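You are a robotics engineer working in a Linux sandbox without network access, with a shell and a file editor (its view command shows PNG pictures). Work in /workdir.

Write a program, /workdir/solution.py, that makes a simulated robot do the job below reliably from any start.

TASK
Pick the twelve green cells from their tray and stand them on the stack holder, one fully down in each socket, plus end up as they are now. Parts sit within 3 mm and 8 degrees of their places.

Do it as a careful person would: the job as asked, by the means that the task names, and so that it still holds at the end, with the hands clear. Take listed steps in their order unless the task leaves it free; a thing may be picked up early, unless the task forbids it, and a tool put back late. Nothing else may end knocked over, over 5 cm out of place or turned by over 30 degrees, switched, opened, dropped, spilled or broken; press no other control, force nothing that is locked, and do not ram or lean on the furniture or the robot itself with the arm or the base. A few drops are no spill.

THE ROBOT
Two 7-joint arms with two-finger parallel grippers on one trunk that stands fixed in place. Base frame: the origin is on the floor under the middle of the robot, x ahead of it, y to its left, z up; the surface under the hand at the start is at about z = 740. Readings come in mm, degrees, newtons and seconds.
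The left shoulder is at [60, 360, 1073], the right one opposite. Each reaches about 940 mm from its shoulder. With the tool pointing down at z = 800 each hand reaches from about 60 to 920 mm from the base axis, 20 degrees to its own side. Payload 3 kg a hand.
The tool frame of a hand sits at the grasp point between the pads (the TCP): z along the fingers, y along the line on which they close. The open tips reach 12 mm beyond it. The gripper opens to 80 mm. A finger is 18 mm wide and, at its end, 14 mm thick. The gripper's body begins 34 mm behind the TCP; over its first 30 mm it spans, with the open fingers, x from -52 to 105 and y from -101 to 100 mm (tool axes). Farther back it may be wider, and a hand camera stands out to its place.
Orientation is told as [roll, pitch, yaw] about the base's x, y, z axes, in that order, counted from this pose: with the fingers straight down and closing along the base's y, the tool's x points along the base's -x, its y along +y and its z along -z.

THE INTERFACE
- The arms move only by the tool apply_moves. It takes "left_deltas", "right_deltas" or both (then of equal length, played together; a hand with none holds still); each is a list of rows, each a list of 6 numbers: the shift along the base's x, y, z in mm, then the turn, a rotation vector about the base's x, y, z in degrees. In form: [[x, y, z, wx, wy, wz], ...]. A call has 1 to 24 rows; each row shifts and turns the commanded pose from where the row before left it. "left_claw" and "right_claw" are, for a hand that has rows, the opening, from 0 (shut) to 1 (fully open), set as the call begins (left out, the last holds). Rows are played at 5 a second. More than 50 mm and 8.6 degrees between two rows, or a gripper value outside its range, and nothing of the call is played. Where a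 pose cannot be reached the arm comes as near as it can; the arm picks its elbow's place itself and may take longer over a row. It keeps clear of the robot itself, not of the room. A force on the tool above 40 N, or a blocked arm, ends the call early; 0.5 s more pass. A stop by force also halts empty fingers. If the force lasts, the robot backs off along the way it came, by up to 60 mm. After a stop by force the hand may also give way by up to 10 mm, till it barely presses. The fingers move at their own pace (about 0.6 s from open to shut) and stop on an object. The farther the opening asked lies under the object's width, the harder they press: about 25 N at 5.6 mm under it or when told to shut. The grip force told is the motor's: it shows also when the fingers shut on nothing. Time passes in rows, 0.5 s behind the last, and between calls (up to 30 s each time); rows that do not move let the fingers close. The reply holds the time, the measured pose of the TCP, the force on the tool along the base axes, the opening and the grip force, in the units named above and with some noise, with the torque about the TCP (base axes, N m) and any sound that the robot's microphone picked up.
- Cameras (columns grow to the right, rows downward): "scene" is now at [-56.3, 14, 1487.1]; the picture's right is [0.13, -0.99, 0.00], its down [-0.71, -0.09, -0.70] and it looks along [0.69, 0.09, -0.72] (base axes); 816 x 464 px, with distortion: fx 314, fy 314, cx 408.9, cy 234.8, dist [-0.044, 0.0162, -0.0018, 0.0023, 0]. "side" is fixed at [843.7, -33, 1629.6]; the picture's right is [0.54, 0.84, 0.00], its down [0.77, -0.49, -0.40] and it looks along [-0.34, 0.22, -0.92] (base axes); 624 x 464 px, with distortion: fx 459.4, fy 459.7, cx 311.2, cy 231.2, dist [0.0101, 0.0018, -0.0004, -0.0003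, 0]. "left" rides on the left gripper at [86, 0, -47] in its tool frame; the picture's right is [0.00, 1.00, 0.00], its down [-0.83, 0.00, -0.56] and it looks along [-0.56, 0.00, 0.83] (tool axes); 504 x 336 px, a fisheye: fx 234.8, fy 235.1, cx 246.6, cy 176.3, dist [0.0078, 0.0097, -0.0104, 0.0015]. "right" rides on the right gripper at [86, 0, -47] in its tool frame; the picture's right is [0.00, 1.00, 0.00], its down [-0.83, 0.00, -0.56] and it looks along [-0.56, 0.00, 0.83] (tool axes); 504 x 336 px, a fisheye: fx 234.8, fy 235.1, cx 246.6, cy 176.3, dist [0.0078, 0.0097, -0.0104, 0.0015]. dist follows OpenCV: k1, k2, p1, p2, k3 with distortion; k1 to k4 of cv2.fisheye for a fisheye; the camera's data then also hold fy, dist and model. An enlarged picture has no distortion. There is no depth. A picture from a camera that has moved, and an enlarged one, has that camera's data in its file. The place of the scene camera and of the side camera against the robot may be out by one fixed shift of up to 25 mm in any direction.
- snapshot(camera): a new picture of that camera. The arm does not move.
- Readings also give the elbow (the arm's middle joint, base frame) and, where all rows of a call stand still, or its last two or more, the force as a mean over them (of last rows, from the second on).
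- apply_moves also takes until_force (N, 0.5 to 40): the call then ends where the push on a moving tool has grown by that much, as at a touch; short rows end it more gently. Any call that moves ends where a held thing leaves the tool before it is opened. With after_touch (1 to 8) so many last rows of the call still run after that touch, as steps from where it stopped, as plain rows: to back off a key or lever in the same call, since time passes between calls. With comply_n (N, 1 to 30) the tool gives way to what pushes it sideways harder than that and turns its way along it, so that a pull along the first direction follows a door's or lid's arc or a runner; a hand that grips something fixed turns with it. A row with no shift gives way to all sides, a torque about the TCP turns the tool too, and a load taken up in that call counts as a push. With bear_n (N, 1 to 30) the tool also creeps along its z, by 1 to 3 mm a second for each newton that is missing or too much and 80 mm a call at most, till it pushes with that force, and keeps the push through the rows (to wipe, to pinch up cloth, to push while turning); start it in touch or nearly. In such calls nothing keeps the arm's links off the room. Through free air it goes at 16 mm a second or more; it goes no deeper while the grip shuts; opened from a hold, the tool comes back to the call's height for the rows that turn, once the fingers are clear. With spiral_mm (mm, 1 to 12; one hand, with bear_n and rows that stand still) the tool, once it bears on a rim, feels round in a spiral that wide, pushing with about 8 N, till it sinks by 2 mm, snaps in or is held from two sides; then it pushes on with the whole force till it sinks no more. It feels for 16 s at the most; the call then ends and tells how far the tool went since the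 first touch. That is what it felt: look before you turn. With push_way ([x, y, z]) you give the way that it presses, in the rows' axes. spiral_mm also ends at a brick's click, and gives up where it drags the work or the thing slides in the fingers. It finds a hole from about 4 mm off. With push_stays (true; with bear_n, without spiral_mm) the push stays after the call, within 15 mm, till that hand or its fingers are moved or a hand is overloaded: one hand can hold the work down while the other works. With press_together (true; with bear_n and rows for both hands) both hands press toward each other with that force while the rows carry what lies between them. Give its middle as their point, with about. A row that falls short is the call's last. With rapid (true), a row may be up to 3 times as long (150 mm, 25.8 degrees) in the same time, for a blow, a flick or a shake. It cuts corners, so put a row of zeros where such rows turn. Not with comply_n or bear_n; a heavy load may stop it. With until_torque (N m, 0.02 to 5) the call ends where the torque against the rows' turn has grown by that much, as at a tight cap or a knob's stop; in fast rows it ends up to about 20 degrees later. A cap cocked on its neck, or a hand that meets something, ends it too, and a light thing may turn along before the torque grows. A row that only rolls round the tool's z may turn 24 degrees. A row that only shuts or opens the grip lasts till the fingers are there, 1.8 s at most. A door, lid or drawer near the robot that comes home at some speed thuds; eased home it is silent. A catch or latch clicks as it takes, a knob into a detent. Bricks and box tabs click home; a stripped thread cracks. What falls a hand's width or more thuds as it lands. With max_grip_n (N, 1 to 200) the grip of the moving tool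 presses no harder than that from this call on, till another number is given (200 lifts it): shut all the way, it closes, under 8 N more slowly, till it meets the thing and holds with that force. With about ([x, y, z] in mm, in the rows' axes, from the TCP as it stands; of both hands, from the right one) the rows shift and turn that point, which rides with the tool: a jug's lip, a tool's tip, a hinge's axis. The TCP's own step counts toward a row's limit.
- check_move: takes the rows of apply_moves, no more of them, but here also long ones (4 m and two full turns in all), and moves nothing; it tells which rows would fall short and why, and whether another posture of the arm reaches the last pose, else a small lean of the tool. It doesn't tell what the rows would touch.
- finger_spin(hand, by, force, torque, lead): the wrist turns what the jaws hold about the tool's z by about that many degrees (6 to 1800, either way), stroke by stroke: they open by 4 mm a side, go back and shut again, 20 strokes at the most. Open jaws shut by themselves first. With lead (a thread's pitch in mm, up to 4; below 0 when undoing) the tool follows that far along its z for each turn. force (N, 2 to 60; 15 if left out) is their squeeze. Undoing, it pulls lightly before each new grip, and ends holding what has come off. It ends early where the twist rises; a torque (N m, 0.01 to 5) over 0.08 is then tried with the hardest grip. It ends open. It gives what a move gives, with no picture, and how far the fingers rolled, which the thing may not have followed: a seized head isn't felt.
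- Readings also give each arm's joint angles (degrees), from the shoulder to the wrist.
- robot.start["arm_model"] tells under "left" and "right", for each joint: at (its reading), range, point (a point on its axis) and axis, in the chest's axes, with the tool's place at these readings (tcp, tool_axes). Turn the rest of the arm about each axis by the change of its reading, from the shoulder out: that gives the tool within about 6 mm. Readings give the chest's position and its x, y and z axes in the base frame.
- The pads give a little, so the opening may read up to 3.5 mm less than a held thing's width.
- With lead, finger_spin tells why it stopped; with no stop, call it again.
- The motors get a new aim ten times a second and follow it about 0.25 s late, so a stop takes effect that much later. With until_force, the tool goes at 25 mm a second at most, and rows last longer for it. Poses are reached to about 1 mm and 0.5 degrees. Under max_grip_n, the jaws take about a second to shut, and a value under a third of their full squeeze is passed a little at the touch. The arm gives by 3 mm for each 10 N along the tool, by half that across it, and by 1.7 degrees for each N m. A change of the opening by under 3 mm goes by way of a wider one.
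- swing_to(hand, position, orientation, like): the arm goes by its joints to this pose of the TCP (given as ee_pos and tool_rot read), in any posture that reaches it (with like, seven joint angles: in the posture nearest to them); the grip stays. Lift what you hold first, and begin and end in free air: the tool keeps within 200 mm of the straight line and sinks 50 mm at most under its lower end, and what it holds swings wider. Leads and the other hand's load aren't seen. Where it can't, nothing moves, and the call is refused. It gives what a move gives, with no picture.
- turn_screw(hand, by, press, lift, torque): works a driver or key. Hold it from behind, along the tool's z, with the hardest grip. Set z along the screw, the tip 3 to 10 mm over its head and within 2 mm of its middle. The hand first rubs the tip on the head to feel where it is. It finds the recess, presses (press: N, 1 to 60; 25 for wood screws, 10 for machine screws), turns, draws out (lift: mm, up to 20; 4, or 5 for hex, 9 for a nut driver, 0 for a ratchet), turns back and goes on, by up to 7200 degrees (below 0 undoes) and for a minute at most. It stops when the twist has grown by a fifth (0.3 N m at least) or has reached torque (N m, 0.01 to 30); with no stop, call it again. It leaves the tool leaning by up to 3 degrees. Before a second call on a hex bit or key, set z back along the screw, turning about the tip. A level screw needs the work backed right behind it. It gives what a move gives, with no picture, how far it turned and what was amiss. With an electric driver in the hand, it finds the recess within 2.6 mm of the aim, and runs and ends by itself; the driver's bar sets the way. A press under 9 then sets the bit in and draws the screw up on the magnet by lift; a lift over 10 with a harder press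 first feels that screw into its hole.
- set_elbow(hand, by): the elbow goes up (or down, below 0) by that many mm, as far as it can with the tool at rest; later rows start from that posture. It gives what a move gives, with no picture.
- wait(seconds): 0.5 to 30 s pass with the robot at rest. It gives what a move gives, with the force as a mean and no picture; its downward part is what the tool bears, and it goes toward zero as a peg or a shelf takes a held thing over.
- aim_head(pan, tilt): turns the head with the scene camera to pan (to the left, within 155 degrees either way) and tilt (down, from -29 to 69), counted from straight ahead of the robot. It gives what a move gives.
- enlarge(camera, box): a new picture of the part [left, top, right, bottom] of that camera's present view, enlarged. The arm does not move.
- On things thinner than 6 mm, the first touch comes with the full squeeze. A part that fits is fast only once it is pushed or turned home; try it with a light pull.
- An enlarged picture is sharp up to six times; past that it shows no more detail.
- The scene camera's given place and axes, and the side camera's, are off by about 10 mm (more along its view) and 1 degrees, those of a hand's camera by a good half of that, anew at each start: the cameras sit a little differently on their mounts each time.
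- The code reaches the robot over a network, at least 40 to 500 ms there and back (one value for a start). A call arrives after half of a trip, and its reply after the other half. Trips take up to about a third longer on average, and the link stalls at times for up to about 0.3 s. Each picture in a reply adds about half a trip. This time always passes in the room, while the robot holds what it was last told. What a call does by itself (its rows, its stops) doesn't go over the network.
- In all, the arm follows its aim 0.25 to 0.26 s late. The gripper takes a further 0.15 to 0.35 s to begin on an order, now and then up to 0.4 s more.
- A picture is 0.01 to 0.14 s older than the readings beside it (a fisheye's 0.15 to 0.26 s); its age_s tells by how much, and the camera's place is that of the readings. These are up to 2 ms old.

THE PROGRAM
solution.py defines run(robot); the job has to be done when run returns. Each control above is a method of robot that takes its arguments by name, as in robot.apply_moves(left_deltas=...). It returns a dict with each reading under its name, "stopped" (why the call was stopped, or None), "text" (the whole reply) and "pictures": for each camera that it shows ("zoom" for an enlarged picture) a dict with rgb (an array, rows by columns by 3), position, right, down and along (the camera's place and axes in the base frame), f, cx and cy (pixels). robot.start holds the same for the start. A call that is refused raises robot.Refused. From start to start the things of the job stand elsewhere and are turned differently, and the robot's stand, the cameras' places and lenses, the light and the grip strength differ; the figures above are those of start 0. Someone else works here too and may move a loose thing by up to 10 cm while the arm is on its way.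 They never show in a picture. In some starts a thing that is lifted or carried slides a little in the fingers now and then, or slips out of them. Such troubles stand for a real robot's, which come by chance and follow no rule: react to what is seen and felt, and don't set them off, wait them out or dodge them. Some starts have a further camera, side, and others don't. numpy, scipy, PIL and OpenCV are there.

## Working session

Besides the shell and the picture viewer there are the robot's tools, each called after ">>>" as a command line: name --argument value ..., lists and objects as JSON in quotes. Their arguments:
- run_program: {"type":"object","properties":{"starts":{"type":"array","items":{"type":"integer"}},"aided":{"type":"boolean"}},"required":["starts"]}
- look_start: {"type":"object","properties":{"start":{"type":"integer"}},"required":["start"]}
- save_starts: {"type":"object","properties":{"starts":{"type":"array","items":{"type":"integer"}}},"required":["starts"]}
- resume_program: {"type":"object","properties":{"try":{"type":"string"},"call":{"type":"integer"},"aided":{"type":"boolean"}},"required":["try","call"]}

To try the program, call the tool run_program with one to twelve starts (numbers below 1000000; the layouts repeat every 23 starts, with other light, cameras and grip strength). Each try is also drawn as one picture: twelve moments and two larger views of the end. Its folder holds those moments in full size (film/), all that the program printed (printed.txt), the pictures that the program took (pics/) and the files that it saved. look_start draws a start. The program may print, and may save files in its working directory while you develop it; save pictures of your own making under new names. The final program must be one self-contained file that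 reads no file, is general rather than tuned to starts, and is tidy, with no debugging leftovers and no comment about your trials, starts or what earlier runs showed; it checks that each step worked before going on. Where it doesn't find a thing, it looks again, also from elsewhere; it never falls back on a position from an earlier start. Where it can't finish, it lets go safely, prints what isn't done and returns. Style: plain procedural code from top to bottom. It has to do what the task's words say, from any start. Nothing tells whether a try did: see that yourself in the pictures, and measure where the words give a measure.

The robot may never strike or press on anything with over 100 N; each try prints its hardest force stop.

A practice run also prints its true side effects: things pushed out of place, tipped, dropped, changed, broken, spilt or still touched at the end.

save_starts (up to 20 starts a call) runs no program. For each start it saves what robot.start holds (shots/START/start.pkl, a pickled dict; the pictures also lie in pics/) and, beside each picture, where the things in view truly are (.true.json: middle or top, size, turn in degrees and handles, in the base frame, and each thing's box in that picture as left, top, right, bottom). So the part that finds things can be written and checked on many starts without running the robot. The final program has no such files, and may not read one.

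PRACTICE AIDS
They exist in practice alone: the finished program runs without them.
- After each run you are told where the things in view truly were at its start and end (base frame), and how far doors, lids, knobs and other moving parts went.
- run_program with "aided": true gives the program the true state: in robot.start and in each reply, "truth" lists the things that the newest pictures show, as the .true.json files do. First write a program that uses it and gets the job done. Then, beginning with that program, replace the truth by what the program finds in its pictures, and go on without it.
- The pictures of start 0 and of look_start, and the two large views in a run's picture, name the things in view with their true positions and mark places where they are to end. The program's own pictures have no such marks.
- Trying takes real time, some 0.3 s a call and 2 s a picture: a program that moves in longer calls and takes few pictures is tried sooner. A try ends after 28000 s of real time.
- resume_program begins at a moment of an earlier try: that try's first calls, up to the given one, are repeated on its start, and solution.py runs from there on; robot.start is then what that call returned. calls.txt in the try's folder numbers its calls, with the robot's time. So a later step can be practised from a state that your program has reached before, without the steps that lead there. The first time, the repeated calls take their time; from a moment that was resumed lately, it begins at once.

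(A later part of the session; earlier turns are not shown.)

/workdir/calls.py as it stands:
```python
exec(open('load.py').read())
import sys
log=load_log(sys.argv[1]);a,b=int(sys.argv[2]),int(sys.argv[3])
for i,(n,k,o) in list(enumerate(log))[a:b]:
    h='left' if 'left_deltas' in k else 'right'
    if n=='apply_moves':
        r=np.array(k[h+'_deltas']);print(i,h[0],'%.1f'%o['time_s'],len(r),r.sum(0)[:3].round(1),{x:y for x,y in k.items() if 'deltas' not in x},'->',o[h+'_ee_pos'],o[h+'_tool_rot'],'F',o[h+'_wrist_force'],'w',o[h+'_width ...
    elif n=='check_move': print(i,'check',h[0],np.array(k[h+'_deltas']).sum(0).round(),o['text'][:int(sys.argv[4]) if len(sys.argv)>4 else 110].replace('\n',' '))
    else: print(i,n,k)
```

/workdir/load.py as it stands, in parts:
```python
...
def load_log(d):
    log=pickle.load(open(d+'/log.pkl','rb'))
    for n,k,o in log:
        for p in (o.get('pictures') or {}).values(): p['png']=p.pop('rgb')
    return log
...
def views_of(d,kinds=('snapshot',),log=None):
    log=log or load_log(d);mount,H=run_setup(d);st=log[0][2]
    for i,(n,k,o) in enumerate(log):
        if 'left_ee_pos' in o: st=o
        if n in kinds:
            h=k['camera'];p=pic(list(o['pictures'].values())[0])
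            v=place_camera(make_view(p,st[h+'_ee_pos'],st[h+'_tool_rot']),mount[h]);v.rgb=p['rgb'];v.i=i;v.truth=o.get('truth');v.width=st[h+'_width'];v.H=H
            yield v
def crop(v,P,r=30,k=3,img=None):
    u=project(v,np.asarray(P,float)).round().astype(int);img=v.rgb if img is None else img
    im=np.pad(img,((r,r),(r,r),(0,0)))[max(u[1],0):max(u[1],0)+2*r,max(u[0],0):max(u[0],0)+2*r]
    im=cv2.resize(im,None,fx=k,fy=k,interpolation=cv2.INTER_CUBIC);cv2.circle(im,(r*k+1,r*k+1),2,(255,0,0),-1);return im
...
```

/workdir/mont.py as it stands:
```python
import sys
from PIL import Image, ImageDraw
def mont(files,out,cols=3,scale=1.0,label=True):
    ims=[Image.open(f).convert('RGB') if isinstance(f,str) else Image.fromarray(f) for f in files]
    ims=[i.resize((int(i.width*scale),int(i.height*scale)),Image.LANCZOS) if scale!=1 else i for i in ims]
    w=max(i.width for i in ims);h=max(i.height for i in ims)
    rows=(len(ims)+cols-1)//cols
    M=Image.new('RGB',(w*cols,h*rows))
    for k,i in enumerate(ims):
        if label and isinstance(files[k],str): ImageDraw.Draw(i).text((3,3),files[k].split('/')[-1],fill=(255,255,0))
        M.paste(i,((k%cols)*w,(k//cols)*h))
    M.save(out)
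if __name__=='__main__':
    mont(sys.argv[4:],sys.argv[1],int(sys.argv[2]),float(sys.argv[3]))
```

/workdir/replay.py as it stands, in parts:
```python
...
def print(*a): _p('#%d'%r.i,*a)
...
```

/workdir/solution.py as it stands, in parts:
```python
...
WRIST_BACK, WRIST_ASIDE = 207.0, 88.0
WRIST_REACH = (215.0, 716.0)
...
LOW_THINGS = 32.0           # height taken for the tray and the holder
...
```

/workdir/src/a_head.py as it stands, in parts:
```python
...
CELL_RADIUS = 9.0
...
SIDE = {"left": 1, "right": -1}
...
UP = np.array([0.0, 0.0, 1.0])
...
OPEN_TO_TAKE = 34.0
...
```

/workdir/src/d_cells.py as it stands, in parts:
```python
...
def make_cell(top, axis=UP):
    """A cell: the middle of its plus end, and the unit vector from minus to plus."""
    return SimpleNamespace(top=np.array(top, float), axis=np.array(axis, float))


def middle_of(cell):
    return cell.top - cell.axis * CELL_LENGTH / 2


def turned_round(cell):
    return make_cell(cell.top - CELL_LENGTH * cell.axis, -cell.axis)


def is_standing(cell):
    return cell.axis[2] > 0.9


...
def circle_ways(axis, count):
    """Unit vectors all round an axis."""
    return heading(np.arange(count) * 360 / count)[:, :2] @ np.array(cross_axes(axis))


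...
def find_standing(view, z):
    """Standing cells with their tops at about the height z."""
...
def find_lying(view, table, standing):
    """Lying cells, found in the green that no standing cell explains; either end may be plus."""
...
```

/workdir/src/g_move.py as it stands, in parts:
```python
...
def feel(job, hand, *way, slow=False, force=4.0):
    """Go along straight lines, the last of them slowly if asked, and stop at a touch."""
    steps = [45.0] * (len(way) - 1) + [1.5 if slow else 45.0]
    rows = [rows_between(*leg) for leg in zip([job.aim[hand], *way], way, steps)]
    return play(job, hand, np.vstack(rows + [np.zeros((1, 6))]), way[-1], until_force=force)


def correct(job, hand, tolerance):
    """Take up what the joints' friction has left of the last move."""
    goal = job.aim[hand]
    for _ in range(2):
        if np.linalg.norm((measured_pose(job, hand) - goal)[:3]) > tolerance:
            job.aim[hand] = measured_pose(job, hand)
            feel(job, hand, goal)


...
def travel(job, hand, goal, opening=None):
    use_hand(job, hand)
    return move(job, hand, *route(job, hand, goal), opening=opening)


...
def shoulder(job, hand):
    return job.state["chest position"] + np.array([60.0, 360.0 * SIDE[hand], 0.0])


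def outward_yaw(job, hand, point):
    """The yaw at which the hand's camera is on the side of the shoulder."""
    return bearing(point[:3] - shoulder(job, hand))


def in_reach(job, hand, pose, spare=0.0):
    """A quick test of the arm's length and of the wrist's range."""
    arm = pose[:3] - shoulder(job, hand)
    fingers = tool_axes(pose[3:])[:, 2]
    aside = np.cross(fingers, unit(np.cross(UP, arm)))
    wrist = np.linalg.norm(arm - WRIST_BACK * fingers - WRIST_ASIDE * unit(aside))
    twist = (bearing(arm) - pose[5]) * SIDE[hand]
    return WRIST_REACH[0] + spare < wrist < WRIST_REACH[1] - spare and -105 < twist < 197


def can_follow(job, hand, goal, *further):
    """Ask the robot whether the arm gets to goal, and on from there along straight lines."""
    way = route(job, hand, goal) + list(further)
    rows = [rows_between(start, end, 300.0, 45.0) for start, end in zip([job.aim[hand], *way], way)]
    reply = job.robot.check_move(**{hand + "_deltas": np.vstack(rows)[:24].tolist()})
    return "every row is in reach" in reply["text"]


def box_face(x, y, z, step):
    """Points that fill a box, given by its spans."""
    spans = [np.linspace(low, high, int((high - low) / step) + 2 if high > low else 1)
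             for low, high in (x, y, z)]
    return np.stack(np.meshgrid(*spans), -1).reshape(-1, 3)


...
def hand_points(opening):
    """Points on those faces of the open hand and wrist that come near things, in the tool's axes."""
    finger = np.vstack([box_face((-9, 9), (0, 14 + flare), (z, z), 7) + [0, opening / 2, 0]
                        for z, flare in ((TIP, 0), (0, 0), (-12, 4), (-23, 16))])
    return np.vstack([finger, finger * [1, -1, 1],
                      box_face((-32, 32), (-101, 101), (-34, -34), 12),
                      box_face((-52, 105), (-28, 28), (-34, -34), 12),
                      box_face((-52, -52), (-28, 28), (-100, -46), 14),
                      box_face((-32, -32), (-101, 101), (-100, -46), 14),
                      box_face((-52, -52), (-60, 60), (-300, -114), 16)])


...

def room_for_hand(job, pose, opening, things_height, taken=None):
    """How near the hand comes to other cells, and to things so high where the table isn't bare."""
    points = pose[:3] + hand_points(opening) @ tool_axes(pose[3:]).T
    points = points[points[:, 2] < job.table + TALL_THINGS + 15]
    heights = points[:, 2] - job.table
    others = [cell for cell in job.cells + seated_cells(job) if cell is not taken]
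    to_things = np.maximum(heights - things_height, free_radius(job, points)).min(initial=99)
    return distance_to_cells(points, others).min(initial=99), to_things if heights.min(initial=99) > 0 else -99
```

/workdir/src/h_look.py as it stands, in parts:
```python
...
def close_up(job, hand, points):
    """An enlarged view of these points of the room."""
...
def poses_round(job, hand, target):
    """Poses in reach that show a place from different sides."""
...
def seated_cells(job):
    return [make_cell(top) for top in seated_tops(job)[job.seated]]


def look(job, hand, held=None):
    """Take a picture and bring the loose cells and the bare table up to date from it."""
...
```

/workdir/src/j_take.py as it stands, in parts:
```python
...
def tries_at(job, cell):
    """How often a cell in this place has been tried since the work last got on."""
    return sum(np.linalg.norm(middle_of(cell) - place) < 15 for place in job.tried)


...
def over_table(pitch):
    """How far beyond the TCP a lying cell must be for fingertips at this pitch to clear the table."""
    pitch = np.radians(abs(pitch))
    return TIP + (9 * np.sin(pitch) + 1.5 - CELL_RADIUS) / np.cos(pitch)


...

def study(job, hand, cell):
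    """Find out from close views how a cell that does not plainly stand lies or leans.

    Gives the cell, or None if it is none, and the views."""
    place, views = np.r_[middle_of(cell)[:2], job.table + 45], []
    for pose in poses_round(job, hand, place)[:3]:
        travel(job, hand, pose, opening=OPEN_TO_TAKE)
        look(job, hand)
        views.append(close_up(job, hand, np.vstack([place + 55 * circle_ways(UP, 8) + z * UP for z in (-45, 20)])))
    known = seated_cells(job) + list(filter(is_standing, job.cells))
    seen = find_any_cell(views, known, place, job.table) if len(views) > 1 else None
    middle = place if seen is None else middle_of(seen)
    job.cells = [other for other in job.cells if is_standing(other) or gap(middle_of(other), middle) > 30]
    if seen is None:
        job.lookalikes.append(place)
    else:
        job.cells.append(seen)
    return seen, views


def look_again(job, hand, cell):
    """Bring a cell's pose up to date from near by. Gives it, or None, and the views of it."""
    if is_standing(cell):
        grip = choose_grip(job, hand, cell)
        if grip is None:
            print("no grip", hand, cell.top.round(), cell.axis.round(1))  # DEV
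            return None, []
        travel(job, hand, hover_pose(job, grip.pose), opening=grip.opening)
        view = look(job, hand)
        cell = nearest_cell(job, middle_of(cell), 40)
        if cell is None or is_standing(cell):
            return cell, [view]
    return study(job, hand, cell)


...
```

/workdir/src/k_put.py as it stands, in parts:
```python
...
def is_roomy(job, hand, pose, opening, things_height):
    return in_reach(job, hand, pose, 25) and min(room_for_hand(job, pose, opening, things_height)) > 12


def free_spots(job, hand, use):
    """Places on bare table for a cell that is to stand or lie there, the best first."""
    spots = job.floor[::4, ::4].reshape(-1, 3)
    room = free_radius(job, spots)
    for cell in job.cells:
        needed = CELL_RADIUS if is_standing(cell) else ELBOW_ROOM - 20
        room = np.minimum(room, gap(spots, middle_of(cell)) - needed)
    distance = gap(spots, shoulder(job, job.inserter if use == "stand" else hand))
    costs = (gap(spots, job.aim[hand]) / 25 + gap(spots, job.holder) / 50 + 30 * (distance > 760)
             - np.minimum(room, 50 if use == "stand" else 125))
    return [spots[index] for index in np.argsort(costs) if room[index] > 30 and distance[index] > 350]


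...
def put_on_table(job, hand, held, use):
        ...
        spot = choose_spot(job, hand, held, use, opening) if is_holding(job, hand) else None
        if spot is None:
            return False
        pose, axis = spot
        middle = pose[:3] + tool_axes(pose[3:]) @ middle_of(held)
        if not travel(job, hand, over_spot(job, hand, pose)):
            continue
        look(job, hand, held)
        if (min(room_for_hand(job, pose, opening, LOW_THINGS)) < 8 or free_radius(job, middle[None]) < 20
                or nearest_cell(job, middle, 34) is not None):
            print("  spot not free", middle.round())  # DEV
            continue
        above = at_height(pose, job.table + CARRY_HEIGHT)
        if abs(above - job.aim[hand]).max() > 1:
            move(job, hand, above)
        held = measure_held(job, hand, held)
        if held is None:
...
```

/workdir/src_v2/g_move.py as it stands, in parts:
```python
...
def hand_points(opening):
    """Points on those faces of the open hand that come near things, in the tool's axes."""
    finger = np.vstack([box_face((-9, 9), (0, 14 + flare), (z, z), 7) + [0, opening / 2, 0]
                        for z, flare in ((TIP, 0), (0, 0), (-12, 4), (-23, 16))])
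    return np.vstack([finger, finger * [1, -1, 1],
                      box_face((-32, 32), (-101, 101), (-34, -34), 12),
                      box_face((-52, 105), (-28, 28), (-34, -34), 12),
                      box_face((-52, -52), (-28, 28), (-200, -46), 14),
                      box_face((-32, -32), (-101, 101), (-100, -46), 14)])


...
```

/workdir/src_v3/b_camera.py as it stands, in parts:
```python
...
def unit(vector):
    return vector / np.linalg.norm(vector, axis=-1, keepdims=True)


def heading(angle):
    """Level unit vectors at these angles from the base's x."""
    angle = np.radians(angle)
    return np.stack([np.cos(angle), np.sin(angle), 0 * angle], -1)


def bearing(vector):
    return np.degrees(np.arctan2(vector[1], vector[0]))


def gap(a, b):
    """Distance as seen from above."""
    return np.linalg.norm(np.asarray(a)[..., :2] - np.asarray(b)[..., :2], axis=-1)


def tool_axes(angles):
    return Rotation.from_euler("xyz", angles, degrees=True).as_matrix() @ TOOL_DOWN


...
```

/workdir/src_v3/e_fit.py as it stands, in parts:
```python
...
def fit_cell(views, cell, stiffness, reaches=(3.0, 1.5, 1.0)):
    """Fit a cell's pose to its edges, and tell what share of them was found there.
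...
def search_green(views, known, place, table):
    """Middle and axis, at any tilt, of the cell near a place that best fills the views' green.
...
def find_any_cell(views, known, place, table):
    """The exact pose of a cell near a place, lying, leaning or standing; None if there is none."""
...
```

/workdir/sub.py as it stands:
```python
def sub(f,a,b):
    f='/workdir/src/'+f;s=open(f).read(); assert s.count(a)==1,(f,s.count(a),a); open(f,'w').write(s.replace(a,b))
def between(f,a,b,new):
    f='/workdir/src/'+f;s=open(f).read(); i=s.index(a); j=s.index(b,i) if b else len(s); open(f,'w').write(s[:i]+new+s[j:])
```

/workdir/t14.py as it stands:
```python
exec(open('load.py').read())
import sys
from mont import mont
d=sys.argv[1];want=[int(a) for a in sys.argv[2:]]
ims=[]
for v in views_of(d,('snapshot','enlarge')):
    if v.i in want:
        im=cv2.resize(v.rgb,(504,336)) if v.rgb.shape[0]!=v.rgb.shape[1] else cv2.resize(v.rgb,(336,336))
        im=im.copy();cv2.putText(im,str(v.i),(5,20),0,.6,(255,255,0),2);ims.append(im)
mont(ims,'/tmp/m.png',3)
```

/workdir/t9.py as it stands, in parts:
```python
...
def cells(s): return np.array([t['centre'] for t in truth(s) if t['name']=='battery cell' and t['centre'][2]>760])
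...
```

View /tmp/m.png

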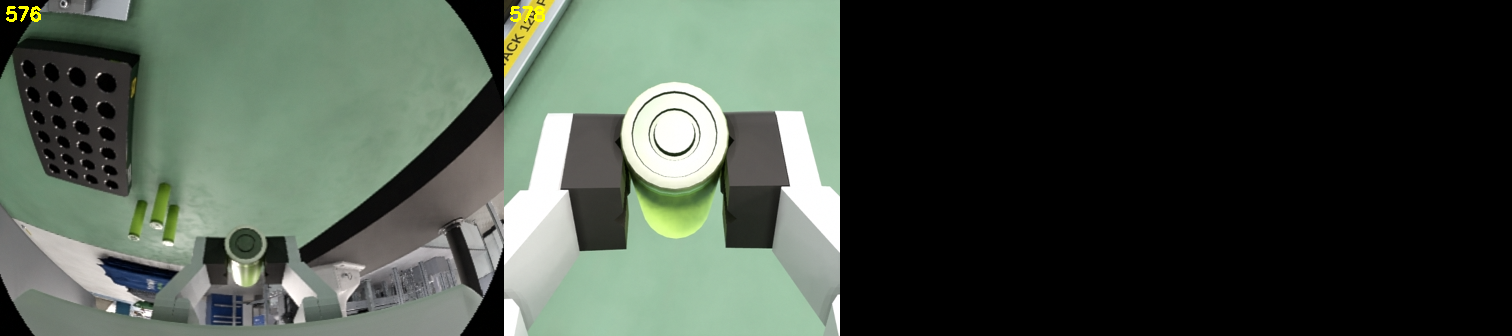

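```bash
cd /workdir && sed -n '/^#252/,/^#264/p' runs/015_start7/dev.txt | cut -c1-150; python3 calls.py runs/015_start7 252 260 300; echo; python3 rep2.py runs/015_start15 0 400 | awk 'NR<=200' | cut -c1-110 | uniq -f1 | tail -42
```

```text
#252 study [ 421.8 -379.6  750.1] [-0.68  0.74  0.01] 0.99 [array([0.39, 0.29, 0.45]), array([-0.  ,  0.01, -0.  ], dtype=float32)]
#264 study [ 500.2 -581.4  750. ] [-0.95 -0.31  0.02] 1.0 [array([0.26, 0.27, 0.44]), array([-0.01,  0.01, -0.02], dtype=float32)]
252 enlarge {'camera': 'right', 'box': [168, 116, 325, 272]}
253 check r [  17.   17. -110.   -7.  -15.  -44.] every row is in reach
254 r 489.9 20 [-10.8  47.   23.1] {'right_claw': 0.425} -> [378.0, -333.8, 888.4] [0.0, -17.1, -47.6] F [0.3, -0.3, 0.2] w 33.4 
255 r 493.1 4 [  22.   -23.9 -106.4] {'until_force': 4.0} -> [393.0, -347.2, 829.4] [0.0, -17.1, -47.6] F [0.6, 0.4, 0.4] w 33.4 
256 r 496.5 14 [ 109.4 -217.1  125.2] {'right_claw': 0.425} -> [502.7, -563.0, 954.2] [0.1, 0.3, -96.6] F [0.2, 0.1, -0.7] w 33.4 
257 snapshot {'camera': 'right'}
258 enlarge {'camera': 'right', 'box': [190, 79, 306, 195]}
259 r 501.3 14 [ 32.1 -32.3 -82.7] {'right_claw': 0.425} -> [533.7, -597.3, 871.2] [0.0, 22.2, -26.8] F [0.1, 0.5, 0.1] w 33.4 

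#532 search 1 
#551 DROPPED at [618 -126 904 -15 -7 -1] 
#568 study [626 -144.9 795.1] [0 -0.01 1] 0.87 pol 2.8/0.1
#593 study [739.6 -309.9 781] [0.07 -0.17 -0.98] 0.23 pol 0.5/1.2
#593 not taken right None 
#602 study [629 -127 741.7] [-0.38 -0.06 0.92] 0.14 pol 2.0/-0.3
#602 not taken right None 
#605 search 1 
#613 unwound right [-4 -20 3 145 2 55 -1] [479.9 -359.4 1039 0.2 -0.1 -0.1] None 
#641 study [739.5 -299.6 770.2] [0.09 -0.68 -0.72] 0.36 pol 0.0/-0.0
#641 not taken right None 
#644 search 1 
#679 study [741.3 -308.4 753.7] [0.11 -0.69 -0.72] 0.32 pol -0.0/-0.4
#679 not taken right None 
#682 search 1 
#717 study [741.8 -310.8 775.8] [-0.02 -0.13 -0.99] 0.23 pol -0.2/1.3
#717 not taken right None 
#720 search 1 
#758 study [740.1 -311.4 776.6] [0.08 -0.1 -0.99] 0.26 pol -0.3/1.2
#758 not taken right None 
#761 search 1 
#771 unwound right [-4 -20 4 145 2 55 -1] [480.4 -359.9 1039.4 0.1 0 0.1] None 
#801 study [739.5 -311.1 775] [0.09 -0.12 -0.99] 0.28 pol -0.5/1.1
#801 not taken right None 
#804 search 1 
#840 study [740 -311 774.7] [0.07 -0.14 -0.99] 0.26 pol -0.6/1.0
#840 not taken right None 
#843 search 1 
#860 study [739.4 -309.4 780.4] [0.09 -0.17 -0.98] 0.22 pol 0.6/1.2
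#860 not taken right None 
#863 search 1 
#880 study [742 -311.3 776.9] [-0.03 -0.12 -0.99] 0.26 pol -0.1/1.1
#880 not taken right None 
#883 search 1 
#900 study [740.4 -311.4 773.6] [0.05 -0.12 -0.99] 0.24 pol -0.4/0.9
#900 not taken right None 
#903 search 1 
#947 unwound right [-4 -20 4 145 2 55 -1] [480.5 -359.2 1039 -0.1 0 -0.1] None 
#956 study [739.7 -302.7 779.6] [0.07 -0.38 -0.92] 0.27 pol 0.1/0.1
#956 not taken right None 
#956 search 0 
#1016 Not done: 1 of the sockets are empty 
```

```bash
cd /workdir && python3 calls.py runs/015_start15 584 594 | grep -c . ; python3 t14.py runs/015_start15 587 590 593 635 638 641; grep -n "DROPPED\|739\|74[01]\." runs/015_start15/dev.txt | head -12 | cut -c1-150; python3 - <<'E'
exec(open('load.py').read())
log=load_log('runs/015_start15');last=None
for i,(n,k,o) in enumerate(log):
    for t in o.get('truth') or []:
        c=np.array(t['centre'])
        if t['name'].startswith('batt') and gap(c,[739,-290])<25 and c[2]<780 and (last is None or gap(c,last)>1): print(i,c,t['tilt'],t['yaw']);last=c
E
```

```text
10
9:#72 DROPPED at [ 589. -221.  904.    3.   -1.    5.]
36:#196 DROPPED at [ 725. -241.  904.  -11.   -7.    4.]
40:#214 study [ 741.8 -309.6  750.8] [ 0.13 -0.69 -0.72] 0.35 [array([ 0.05, -0.03, -0.05], dtype=float32), array([-0.66,  0.17, -0.08])]
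48:#250 study [ 741.2 -306.2  755.5] [-0.09  0.71  0.7 ] 0.35 [array([-0.42,  0.05, -0.16]), array([ 0.02, -0.11, -0.03], dtype=float32)]
56:#287 study [ 741.5 -308.2  754. ] [ 0.13 -0.69 -0.71] 0.35 [array([ 0.03, -0.04, -0.04], dtype=float32), array([-0.58,  0.15, -0.1 ])]
65:#327 study [ 741.9 -309.7  750.1] [ 0.13 -0.68 -0.72] 0.36 [array([ 0.05, -0.03, -0.05], dtype=float32), array([-0.65,  0.14, -0.08])]
70:#349 DROPPED at [ 553. -138.  904.    2.   -6.   -0.]
92:#453 study [ 741.2 -306.8  753.4] [-0.1   0.71  0.7 ] 0.33 [array([-0.5 ,  0.05, -0.18]), array([ 0.03, -0.06,  0.01], dtype=float32)]
100:#490 study [ 740.9 -307.7  778.4] [ 0.02 -0.28 -0.96] 0.27 [array([0.05, 0.07, 0.11], dtype=float32), array([ 0.33,  0.43, -0.2 ])]
108:#529 study [ 740.6 -310.6  772.1] [ 0.05 -0.18 -0.98] 0.24 [array([-0.12,  0.12, -0.08], dtype=float32), array([ 0.45,  0.49, -0.24])]
113:#551 DROPPED at [ 618. -126.  904.  -15.   -7.   -1.]
121:#593 study [ 739.6 -309.9  781. ] [ 0.07 -0.17 -0.98] 0.23 [array([0.04, 0.23, 0.25], dtype=float32), array([0.7 , 0.49, 0.04])]
195 [ 739. -290.  757.] 90 4.0
```

View /tmp/m.png

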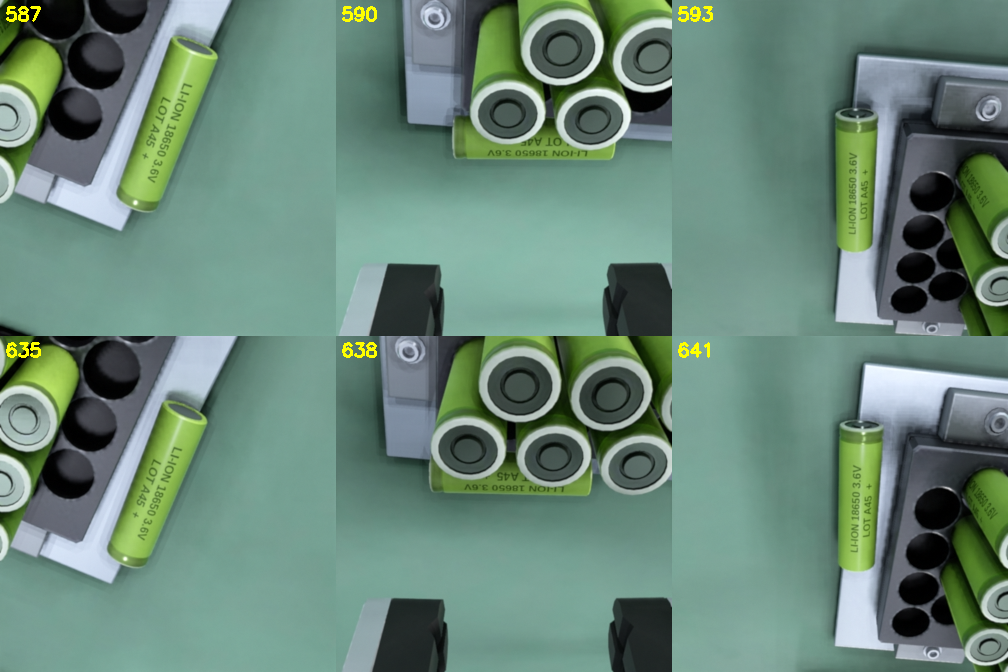

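```bash
cd /workdir && cat t20.py; cat > /tmp/t.py <<'E'
exec(open('load.py').read())
from mont import mont
d='runs/015_start15';log=load_log(d)
for ids in ((208,211,214),(587,590,593)):
    V=[v for v in views_of(d,('enlarge',),log) if v.i in ids]
    # the place: where the three view axes meet
    A=sum(np.eye(3)-np.outer(v.look[:,2],v.look[:,2]) for v in V);b=sum((np.eye(3)-np.outer(v.look[:,2],v.look[:,2]))@v.eye for v in V)
    print(np.linalg.solve(A,b))
    if ids[0]==208: ims=[]
    ims+=[cv2.resize(v.rgb,(300,300)) for v in V]+[cv2.cvtColor(cv2.resize((v.lime*255).astype(np.uint8),(300,300)),cv2.COLOR_GRAY2RGB) for v in V]
    c=make_cell(np.array([739,-290,757])+32.5*heading(94),heading(94))
    print(fit_cell(V,c,np.diag([.05]*6)), fit_cell(V,turned_round(c),np.diag([.05]*6))[1])
mont(ims,'/tmp/m.png',6)
E
python3 /tmp/t.py
```

```text
"""all studies of a set: refit offline, compare with truth"""
exec(open('load.py').read())
import sys,builtins
from multiprocessing import Pool
from mont import mont
print=lambda *a:None
def one(E):
    V=[view_of(e) for e in E];T=true_cells(E[-1]);tr=E[-1]['truth']
    px=lambda c:sum(np.linalg.norm(project(v,middle_of(c))/v.light.shape[::-1]-.5) for v in V)
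    L=[(c,t) for c,t in zip(T,tr) if 5<=t['tilt']]
    if not L: return None
    c,t=min(L,key=lambda x:px(x[0]));m=np.array(t['centre'])
    known=[k for k in T if is_standing(k)]
    mid,ax=search_green(V,known,m+[8,-6,0],740)
    s=find_any_cell(V,known,m+[8,-6,0],740)
    err=s and np.linalg.norm(middle_of(s)-m)
    ok=s is not None and err<2.5 and abs(np.degrees(np.arccos(s.axis[2]))-t['tilt'])<6
    ims=[] if ok else [cv2.resize(overlay(v.rgb,v,[s or make_cell(mid+32.5*ax,ax)]),(330,330)) for v in V]
    return E[0]['d'],E[-1]['i'],ok,m,t['tilt'],mid.round(),s and s.axis.round(2),err,ims
if __name__=='__main__':
    G=[]
    for r in sys.argv[1:]:
        En={(e['d'],e['i']):e for e in entries([r],'enlarge')}
        for d in sorted({k[0] for k in En}):
            n=0
            for l in open('runs/'+d+'/dev.txt'):
                if ' study ' in l:
                    i=int(l.split()[0][1:]);ids=sorted(k[1] for k in En if k[0]==d and k[1]<=i)[-3:];n+=1
                    if n<4 or d!='014_start9':G.append([En[d,j] for j in ids])
    R=[r for r in Pool(2).map(one,G) if r];ims=[]
    builtins.print(len(R),sum(r[2] for r in R))
    for r in R:
        if not r[2]: builtins.print(r[:8]);ims+=r[8]
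    if ims:mont(ims[:12],'/tmp/m.png',6,.75)
[ 732.28 -296.61  817.06]
(namespace(top=array([ 736.64, -257.29,  756.  ]), axis=array([-0.08,  1.  , -0.01])), np.float64(0.7745098039215687)) 0.9458128078817734
[ 735.24 -304.57  815.72]
(namespace(top=array([ 736.54, -257.53,  756.63]), axis=array([-0.08,  1.  ,  0.01])), np.float64(0.7623762376237624)) 0.8712871287128713
```

View /tmp/m.png

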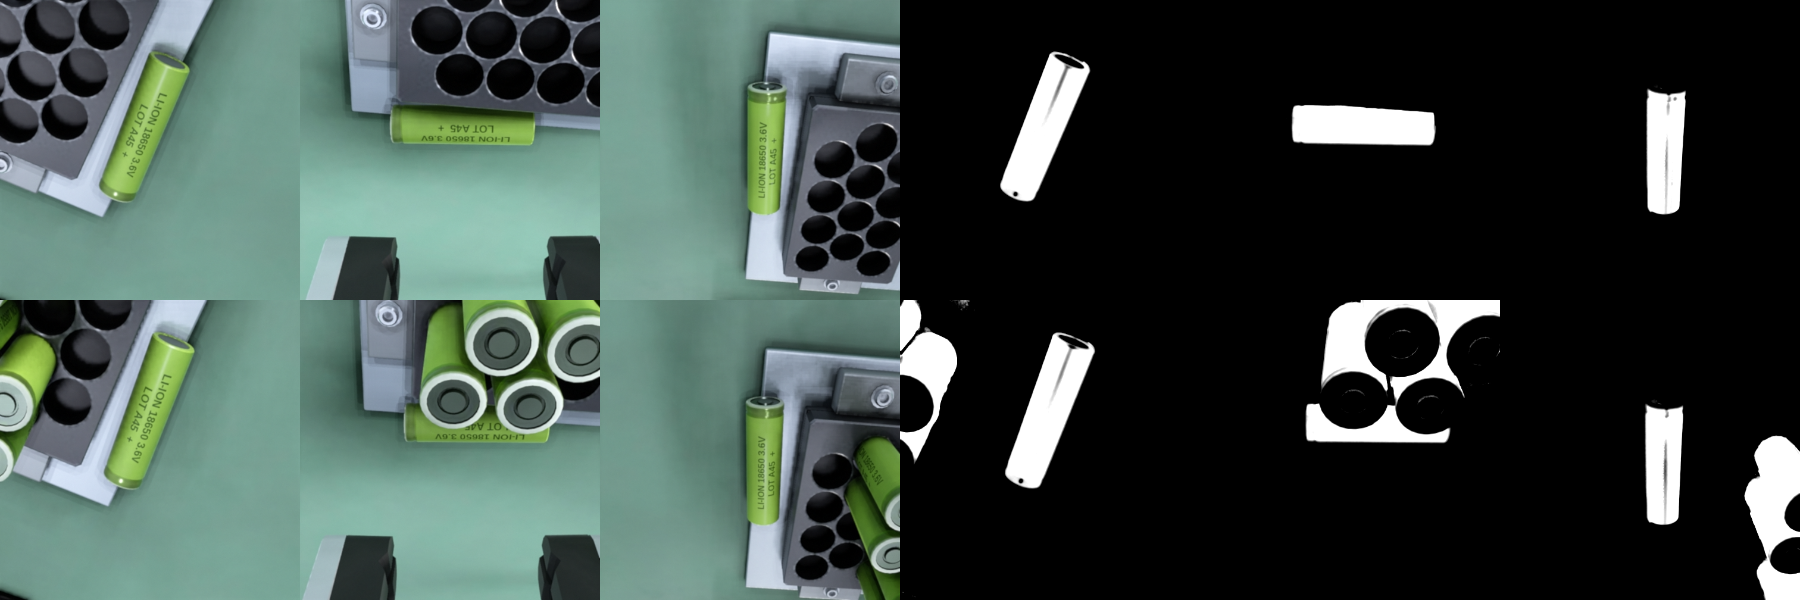

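```bash
cd /workdir && cat > /tmp/t.py <<'E'
exec(open('load.py').read())
from mont import mont
d='runs/015_start15';log=load_log(d);ims=[]
for v in views_of(d,('snapshot',),log):
    if 196<v.i<215 or 585<v.i<594:
        T=[np.array(t['centre']) for t in v.truth if t['name'].startswith('batt') and t['tilt']<5]
        S=find_standing(v,805);F=[c for c in S if min(gap(c.top,t) for t in T)>14]
        seat=[make_cell(t+[0,0,33]) for t in T if t[2]>785 and gap(t,v.H)<60]
        print(v.i,'false',[c.top.round() for c in F],'lying',[(middle_of(c).round(),c.axis.round(1)) for c in find_lying(v,740,S+seat)])
        ims+=[crop(v,c.top,30,4) for c in F]
if ims:mont(ims,'/tmp/m.png',6)
for ids in ((208,211,214),):
    V=[v for v in views_of(d,('enlarge',),log) if v.i in ids]
    for p in ([739,-290],[745,-300],[745,-310],[750,-280]): print(search_green(V,[],np.r_[p,785],740))
E
python3 /tmp/t.py
```

```text
201 false [] lying []
203 false [] lying []
205 false [] lying [(array([ 743., -292.,  749.]), array([0., 1., 0.]))]
207 false [] lying [(array([ 740., -292.,  749.]), array([-0.1,  1. ,  0. ]))]
210 false [] lying [(array([ 746., -289.,  749.]), array([0., 1., 0.]))]
213 false [array([ 738., -275.,  805.])] lying [(array([ 742., -313.,  749.]), array([0., 1., 0.]))]
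586 false [] lying [(array([ 741., -292.,  749.]), array([-0.1,  1. ,  0. ]))]
589 false [array([ 677., -221.,  805.])] lying []
592 false [array([ 739., -277.,  805.])] lying []
(array([ 740.46, -289.87,  756.62]), array([ 0.09, -1.  , -0.03]))
(array([ 740.51, -290.06,  756.81]), array([-0.09,  1.  ,  0.02]))
(array([ 740.5 , -290.51,  756.1 ]), array([ 0.08, -1.  , -0.01]))
(array([ 740.65, -290.19,  756.64]), array([ 0.09, -1.  , -0.03]))
```

```bash
cd /workdir && cat > /tmp/p2.py <<'E'
exec(open('/workdir/sub.py').read())
sub('j_take.py','+ 1.5 - CELL_RADIUS)','+ 2.5 - CELL_RADIUS)')
sub('g_move.py','''            feel(job, hand, goal)
''','''            feel(job, hand, goal, slow=True)
''')
between('j_take.py','def study(','def look_again(','''def study(job, hand, cell):
    """Find out from close views how a cell that does not plainly stand lies or leans.

    Gives the cell, or None if it is none, and the views. Each new try looks from other sides.
    A standing cell close by counts only if two views show it."""
    place, views, sightings = np.r_[middle_of(cell)[:2], job.table + 45], [], []
    poses = poses_round(job, hand, place)
    for pose in np.roll(poses, -tries_at(job, cell), axis=0)[:3]:
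        travel(job, hand, pose, opening=OPEN_TO_TAKE)
        look(job, hand)
        sightings += [other.top for other in job.cells if is_standing(other)]
        views.append(close_up(job, hand, np.vstack([place + 55 * circle_ways(UP, 8) + z * UP for z in (-45, 20)])))
    standing = [other for other in job.cells if is_standing(other) and (
        gap(other.top, place) > 70 or sum(gap(other.top, top) < 12 for top in sightings) > 1)]
    seen = find_any_cell(views, seated_cells(job) + standing, place, job.table) if len(views) > 1 else None
    middle = place if seen is None else middle_of(seen)
    job.cells = standing + [other for other in job.cells if not is_standing(other) and gap(middle_of(other), middle) > 30]
    if seen is None:
        job.lookalikes.append(place)
    else:
        job.cells.append(seen)
    return seen, views


''')
sub('k_put.py','''    distance = gap(spots, shoulder(job, job.inserter if use == "stand" else hand))
''','''    for pose in job.missed:
        room = np.minimum(room, gap(spots, pose))
    distance = gap(spots, shoulder(job, job.inserter if use == "stand" else hand))
''')
sub('k_put.py','''    return [spots[index] for index in np.argsort(costs) if room[index] > 30 and distance[index] > 350]
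''','''    fit = (room > 30) & (distance > (350 if use == "stand" else 460))
    return spots[fit][np.argsort(costs[fit])]
''')
E
python3 /tmp/p2.py && ./build.sh; python3 rep2.py runs/015_start21 0 400 | cut -c1-105 | grep -v "study\|put stand\|unwound" | head -50
```

```text
1361 solution.py
#39 cells 12 lying 0 t 104.6 
#110 DROPPED at [756 -199 905 13 9 3] 
#128 take right lay [837.2 -166.3 749.7] fit [-0.1 0.1 -0.1] 0.97 [0 0 16] 0.7 
#133 [call 133 apply_moves stopped: row 21 (right hand): the held thing left the tool;] 
#133 not done row 21 (right hand): the held thing left the tool;  0.0 [570 -393 906 -0 0 126] 
#149 take right lay [630.2 -299.9 750.7] fit [0.2 0 -0.8] 0.88 [0 0 -84] 0.0 
#159 put lay [540 -360 749] [0 -0 -44] off by [0.5 -0.6 0.3] 
#174 take right stand [521.4 -335.2 749.8] fit [0.1 0 -0.3] 0.99 [0 -17 -45] 0.0 
#219 DROPPED at [611 -282 905 -5 -1 2] 
#237 take right stand [619.6 -361.6 750] fit [0.2 -0.1 -0.4] 0.97 [0 -17 95] 0.0 
#281 [call 281 apply_moves stopped: row 7 (right hand): the held thing left the tool;] 
#281 not done row 7 (right hand): the held thing left the tool;  0.1 [554 -137 904 0 -0 -2] 
#294 not taken right (([522., -59., 748]), ([0.2, 1 , -0])) 
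#306 [call 306 apply_moves stopped: row 7 (right hand): the held thing left the tool;] 
#306 not done row 7 (right hand): the held thing left the tool;  0.1 [515 -116 904 -0 -0 28] 
#322 take left stand [489.7 12 749.8] fit [-0.1 0 0] 0.93 [0 -17 -81] 0.0 
#327 [call 327 apply_moves stopped: row 7 (left hand): the held thing left the tool;] 
#327 not done row 7 (left hand): the held thing left the tool;  0.2 [490 13 905 0 -17 -85] 
#362 take right lay [522.6 -59 749] fit [-0.2 -0 0.2] 0.97 [0 0 80] 0.5 
#371 put lay [500 -140 749] [0 0 162] off by [0.9 -0.7 0.5] 
#387 take right stand [470.1 -130 749.5] fit [0.2 0.1 -0.5] 0.99 [0 -17 -19] 0.0 
#393 [call 393 apply_moves stopped: row 7 (right hand): the held thing left the tool;] 
#393 not done row 7 (right hand): the held thing left the tool;  0.2 [457 -151 905 0 25 111] 
#409 take right stand [429.7 -83.2 749.3] fit [-0.2 -0.1 0.3] 0.96 [0 -17 112] 0.0 
#454 DROPPED at [623 -95 905 -13 2 3] 
#472 take right lay [610.4 -186.6 750.4] fit [0.1 0 -0.4] 0.97 [0 15 177] 0.5 
#483 put lay [500 -300 749] [0 15 163] off by [0.4 -1.1 0.7] 
#499 take right stand [488.7 -331.3 750.4] fit [0.1 -0.1 -0.4] 0.9 [0 -17 74] 0.0 
#586 DROPPED at [588 8 905 1 14 2] 
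#605 take left stand [494.5 18.2 750.5] fit [0.1 -0.1 -0.4] 0.93 [0 -17 -6] 0.0 
#630 [call 630 apply_moves stopped: row 9 (right hand): the held thing left the tool;] 
#630 not done row 9 (right hand): the held thing left the tool;  0.2 [568 -62 906 -0 -0 0] 
#648 take left lay [592.1 26.1 749.6] fit [-0.1 0.1 0] 0.94 [0 0 -177] 0.0 
#658 put lay [500 0 749] [0 0 -84] off by [-0.1 -0.7 -0] 
#673 take left stand [495.6 32.2 750] fit [-0.1 0 0.1] 0.95 [0 -17 -84] 0.0 
#759 [call 759 apply_moves stopped: row 8 (right hand): the held thing left the tool;] 
#759 not done row 8 (right hand): the held thing left the tool;  0.1 [552 95 904 0 -0 -1] 
#777 take left lay [516.1 68.9 749.5] fit [-0 0 -0] 0.97 [0 0 -93] 0.7 
#782 [call 782 apply_moves stopped: row 9 (left hand): the held thing left the tool;] 
#782 not done row 9 (left hand): the held thing left the tool;  0.0 [515 106 906 0 0 -107] 
#797 take left lay [509.2 92.1 749.7] fit [-0.1 -0 0.1] 0.99 [0 0 -82] 0.7 
#807 put lay [500 120 749] [-0 -0 -164] off by [-0.9 -0.2 0.8] 
#847 take left stand [468.4 109 750.5] fit [0.2 -0.2 -0.6] 0.78 [0 -17 16] 0.0 
#913 [call 913 apply_moves stopped: row 8 (right hand): the held thing left the tool;] 
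#913 not done row 8 (right hand): the held thing left the tool;  0.0 [799 -41 909 0 36 194] 
#934 take right lay [893 -67.6 749.7] fit [-0 0.2 -0] 1.0 [0 40 214] 0.6 
#937 [call 937 apply_moves stopped: row 2 (right hand): the arm was blocked (hand on something outside);]
#937 missed [3 -0.8 5.7 0.4 0.5 0.2] row 2 (right hand): the arm was blocked (hand on something outside);
#954 take right lay [892.8 -66.9 749.9] fit [0.4 -0.4 0.2] 0.82 [0 40 214] 0.6 
#956 [call 956 apply_moves stopped: row 2 (right hand): the arm was blocked (hand on something outside);]
```

```bash
cd /workdir && python3 - <<'E'
import glob,re,numpy as np,collections
tot=collections.Counter();sl=collections.Counter()
for d in sorted(glob.glob('runs/01[1-5]_*')):
    kind=None;ev=[];n=0
    for l in open(d+'/dev.txt'):
        w=l.split()
        if len(w)<3:continue
        x=[float(v) for v in re.findall(r'-?\d+\.\d*',l)]
        if w[1]=='take' and len(x)>9:
            kind=w[3]+('L' if x[2]<790 else 'S' if abs(x[8])<1 else 'T');tot[kind]+=1;n+=1
        if 'left the tool' in l and w[1]=='[call': ev.append('X'+str(kind));sl[kind]+=1
        if w[1]=='held' and len(x)>9 and np.linalg.norm(x[3:6])>3.2: ev.append('%s:%.1f'%(kind,np.linalg.norm(x[3:6])))
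    if ev:print(d[5:],n,' '.join(ev))
print(tot,sl)
E
```

```text
011_start2 14 XinsertS
012_start2 14 insertS:5.0
012_start20 17 XinsertS
012_start5 34 XinsertS standL:4.0 XstandL
014_start12 32 XstandT XstandL
014_start18 31 XlayL XinsertS
015_start19 32 XinsertS XlayL XinsertS XinsertS XstandL XlayL
015_start2 31 XlayL XstandL XinsertS
015_start20 36 XstandL XlayL XinsertS XinsertS XinsertS
015_start21 46 XlayL XinsertS XstandS XstandL XstandL XinsertS XinsertS XlayL XstandT
015_start22 29 XstandS XinsertS
015_start5 36 XinsertS XlayL XinsertS XstandL XinsertS
Counter({'insertS': 508, 'layL': 192, 'standL': 113, 'standS': 103, 'standT': 74, 'layS': 5}) Counter({'insertS': 18, 'standL': 8, 'layL': 8, 'standT': 2, 'standS': 2})
```

```bash
cd /workdir && python3 calls.py runs/015_start21 935 940 | cut -c1-220; sed -n '/^#954/,/^#1000/p' runs/015_start21/dev.txt | cut -c1-130 | head -12;  python3 - <<'E'
exec(open('load.py').read())
log=load_log('runs/015_start21')
print([(t['name'][:7],np.round(t['centre']).astype(int).tolist(),t.get('tilt')) for t in log[930][2].get('truth') or log[929][2]['truth'] if t['centre'][2]<780])
print(log[937][2]['right_joint angles'],log[937][2]['right_elbow'],log[937][2]['stopped'])
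E
ls runs/015_start21/film
```

```text
935 r 2030.4 3 [ 14.9  10.2 -21.5] {'until_force': 4.0} -> [874.9, -44.0, 761.6] [0.3, 40.2, -146.7] F [0.2, 0.4, 0.2] w 79.2 
936 r 2032.0 2 [-5.4 -0.1 -4.3] {'until_force': 4.0} -> [871.6, -43.1, 761.8] [-0.1, 40.3, -146.0] F [-0.5, 0.9, 0.0] w 79.2 
937 r 2033.3 2 [-2.1 -1.  -4.5] {'until_force': 4.0} -> [872.5, -44.9, 763.0] [0.4, 40.5, -145.9] F [0.2, -0.7, 0.5] w 79.2 stopped in row 2 (right hand): the arm was blocked (hand on something outside); the comman
938 r 2035.1 4 [0. 0. 0.] {'right_claw': 0.9875} -> [873.0, -44.7, 763.2] [0.4, 40.6, -145.9] F [0.0, 0.6, 0.7] w 79.2 
939 r 2037.5 2 [-16.3 -10.7  22.8] {'until_force': 4.0} -> [854.6, -56.2, 782.2] [0.3, 40.4, -145.9] F [-1.2, 0.5, -1.3] w 79.2 
#954 take right lay [892.8 -66.9 749.9] fit [ 0.4 -0.4  0.2] 0.82 [  0.  40. 214.] 0.6
#956    [call 956 apply_moves stopped: stopped in row 2 (right hand): the arm was blocked (hand on something outside); the command
#957   missed [1.6 0.9 7.  0.1 0.6 0.1] None
#969 study [875.2 -41.1 749.7] [ 0.56 -0.83 -0.01] 0.82 [array([0.23, 0.28, 0.28], dtype=float32), array([-0.02, -0.17,  0.  ])]
#974 take right lay [893.5 -68.  749.5] fit [-0.3  0.6  0.1] 0.72 [  0.  30. 214.] 0.5
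#978   spot 130.0
#981 held [ 3.7 32.5 11.1] change [0.2 0.1 0.3] [ 0.2  0.  -0.3] 1.0
#984 put lay [ 500. -120.  749.] [ -0.  30. 163.] off by [-0.3  1.5  0.3]
#996 study [ 500.8 -118.7  749.5] [-0.29 -0.96  0.01] 0.99 [array([0.24, 0.25, 0.41]), array([ 0.01,  0.  , -0.01], dtype=float32)
#1000 take right stand [ 491.4 -149.8  750. ] fit [ 0.1  0.  -0.2] 0.94 [  0. -17.  73.] 0.0
[('battery', [875, -40, 749], 90), ('cell tr', [691, -8, 752], 0), ('suction', [718, -419, 770], 0)]
[-1.8, 90.6, 47.2, 45.6, -60.7, 20.0, -176.2] [377.4, -309.0, 1014.4] stopped in row 2 (right hand): the arm was blocked (hand on something outside); the commanded pose is now the measured one
00_0s.png
01_56s.png
02_113s.png
03_215s.png
04_332s.png
05_513s.png
06_754s.png
07_943s.png
08_1166s.png
09_1513s.png
10_1864s.png
11_2259s.png
```

```bash
cd /workdir && cat > fk.py <<'E'
exec(open('load.py').read())
def fk(model,q,chest):
    P=np.array(model['point'],float);A=np.array(model['axis'],float);P=np.vstack([P,model['tcp']])
    for j in range(7):
        R=Rotation.from_rotvec(A[j]/np.linalg.norm(A[j])*(q[j]-model['at'][j]),degrees=True)
        P[j+1:]=P[j]+R.apply(P[j+1:]-P[j]);A[j+1:]=R.apply(A[j+1:]) if j<6 else A[j+1:]
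    return P+chest,A
E
python3 - <<'E'
exec(open('fk.py').read())
log=load_log('runs/015_start21');M=log[0][2]['arm_model']
for i in (937,956):
    o=log[i][2];P,A=fk(M['right'],o['right_joint angles'],o['chest position']);print(P[3:].round(),A[4:].round(2),o['right_ee_pos'])
rows=[]
for d in sorted(glob.glob('runs/015_*')):
    log=pickle.load(open(d+'/log.pkl','rb'));M=log[0][2]['arm_model']
    for n,k,o in log:
        if n=='apply_moves':
            h='left' if 'left_deltas' in k else 'right'
            if o[h+'_ee_pos'][2]<812 and abs(o[h+'_tool_rot'][1])>25:
                P,A=fk(M[h],o[h+'_joint angles'],o['chest position']);pose=np.r_[o[h+'_ee_pos'],o[h+'_tool_rot']]
                sh=np.array([60,360*SIDE[h],1073]);arm=pose[:3]-sh;f=tool_axes(pose[3:])[:,2];a=unit(np.cross(f,unit(np.cross(UP,arm))))
                w=pose[:3]-207*f-88*a;tw=(pose[5]-bearing(arm)+180)%360-180
                rows.append((pose[4],abs(tw),P[5][2]-740,w[2]-740,gap(w,P[5])))
R=np.array(rows)
for p0,p1 in((25,34),(34,50),(50,90)):
    for t0 in range(0,180,30):
        m=(R[:,0]>p0)&(R[:,0]<=p1)&(R[:,1]>=t0)&(R[:,1]<t0+30)
        if m.any():print(p0,t0,m.sum(),'true h',R[m,2].min().round(),R[m,2].max().round(),'model h',R[m,3].min().round(),R[m,3].max().round(),'xy err',R[m,4].max().round())
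E
```

```text
[[ 377. -310. 1013.]
 [ 708. -161.  863.]
 [ 708. -161.  863.]
 [ 818.  -80.  839.]
 [ 872.  -44.  763.]] [[ 0.71  0.5  -0.49]
 [-0.6   0.8  -0.05]
 [ 0.54  0.36 -0.76]] [872.5, -44.9, 763.0]
[[ 379. -317. 1017.]
 [ 708. -166.  865.]
 [ 708. -166.  865.]
 [ 817.  -84.  841.]
 [ 871.  -47.  765.]] [[ 0.71  0.51 -0.49]
 [-0.61  0.79 -0.05]
 [ 0.54  0.37 -0.76]] [870.1, -46.4, 764.9]
25 30 6 true h 235.0 244.0 model h 229.0 238.0 xy err 22.0
25 90 3 true h 257.0 263.0 model h 237.0 243.0 xy err 40.0
25 120 13 true h 184.0 266.0 model h 162.0 214.0 xy err 112.0
25 150 34 true h 153.0 262.0 model h 154.0 205.0 xy err 136.0
34 30 8 true h 230.0 254.0 model h 213.0 238.0 xy err 49.0
34 120 6 true h 240.0 256.0 model h 160.0 190.0 xy err 101.0
34 150 39 true h 122.0 248.0 model h 124.0 182.0 xy err 125.0
50 0 6 true h 200.0 209.0 model h 198.0 208.0 xy err 30.0
50 30 18 true h 169.0 204.0 model h 188.0 203.0 xy err 28.0
50 60 129 true h 168.0 208.0 model h 140.0 199.0 xy err 78.0
```

```bash
cd /workdir && cat > /tmp/p3.py <<'E'
exec(open('/workdir/sub.py').read())
between('g_move.py','def in_reach(','def can_follow(','''def wrist_place(job, hand, pose):
    """Where the wrist is, which sits beside the hand's axis, on the side of the shoulder."""
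    fingers = tool_axes(pose[3:])[:, 2]
    aside = np.cross(fingers, np.cross(UP, pose[:3] - shoulder(job, hand)))
    return pose[:3] - WRIST_BACK * fingers - WRIST_ASIDE * unit(aside)


def in_reach(job, hand, pose, spare=0.0):
    """A quick test of the arm's length and of the wrist's range."""
    length = np.linalg.norm(wrist_place(job, hand, pose) - shoulder(job, hand))
    twist = (outward_yaw(job, hand, pose) - pose[5]) * SIDE[hand]
    return WRIST_REACH[0] + spare < length < WRIST_REACH[1] - spare and -105 < twist < 197


''')
sub('g_move.py','def room_for_hand(job, pose,','def room_for_hand(job, hand, pose,')
sub('g_move.py','''    points = pose[:3] + hand_points(opening) @ tool_axes(pose[3:]).T
''','''    points = np.vstack([pose[:3] + hand_points(opening) @ tool_axes(pose[3:]).T,
                        wrist_place(job, hand, pose) + box_face((-36, 36), (-36, 36), (-50, -50), 16)])
''')
sub('g_move.py','Points on those faces of the open hand and wrist that come near things','Points on those faces of the open hand that come near things')
sub('j_take.py','room_for_hand(job, pose,','room_for_hand(job, hand, pose,')
sub('k_put.py','min(room_for_hand(job, pose, opening, things_height))','min(room_for_hand(job, hand, pose, opening, things_height))')
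sub('k_put.py','min(room_for_hand(job, pose, opening, LOW_THINGS))','min(room_for_hand(job, hand, pose, opening, LOW_THINGS))')
E
python3 /tmp/p3.py && ./build.sh; grep -n "room_for_hand" solution.py
```

```text
1366 solution.py
664:def room_for_hand(job, hand, pose, opening, things_height, taken=None):
924:            to_cells, to_things = room_for_hand(job, hand, pose, opening, LOW_THINGS, cell)
1062:    return in_reach(job, hand, pose, 25) and min(room_for_hand(job, hand, pose, opening, things_height)) > 12
1141:        if (min(room_for_hand(job, hand, pose, opening, LOW_THINGS)) < 8 or free_radius(job, middle[None]) < 20
```

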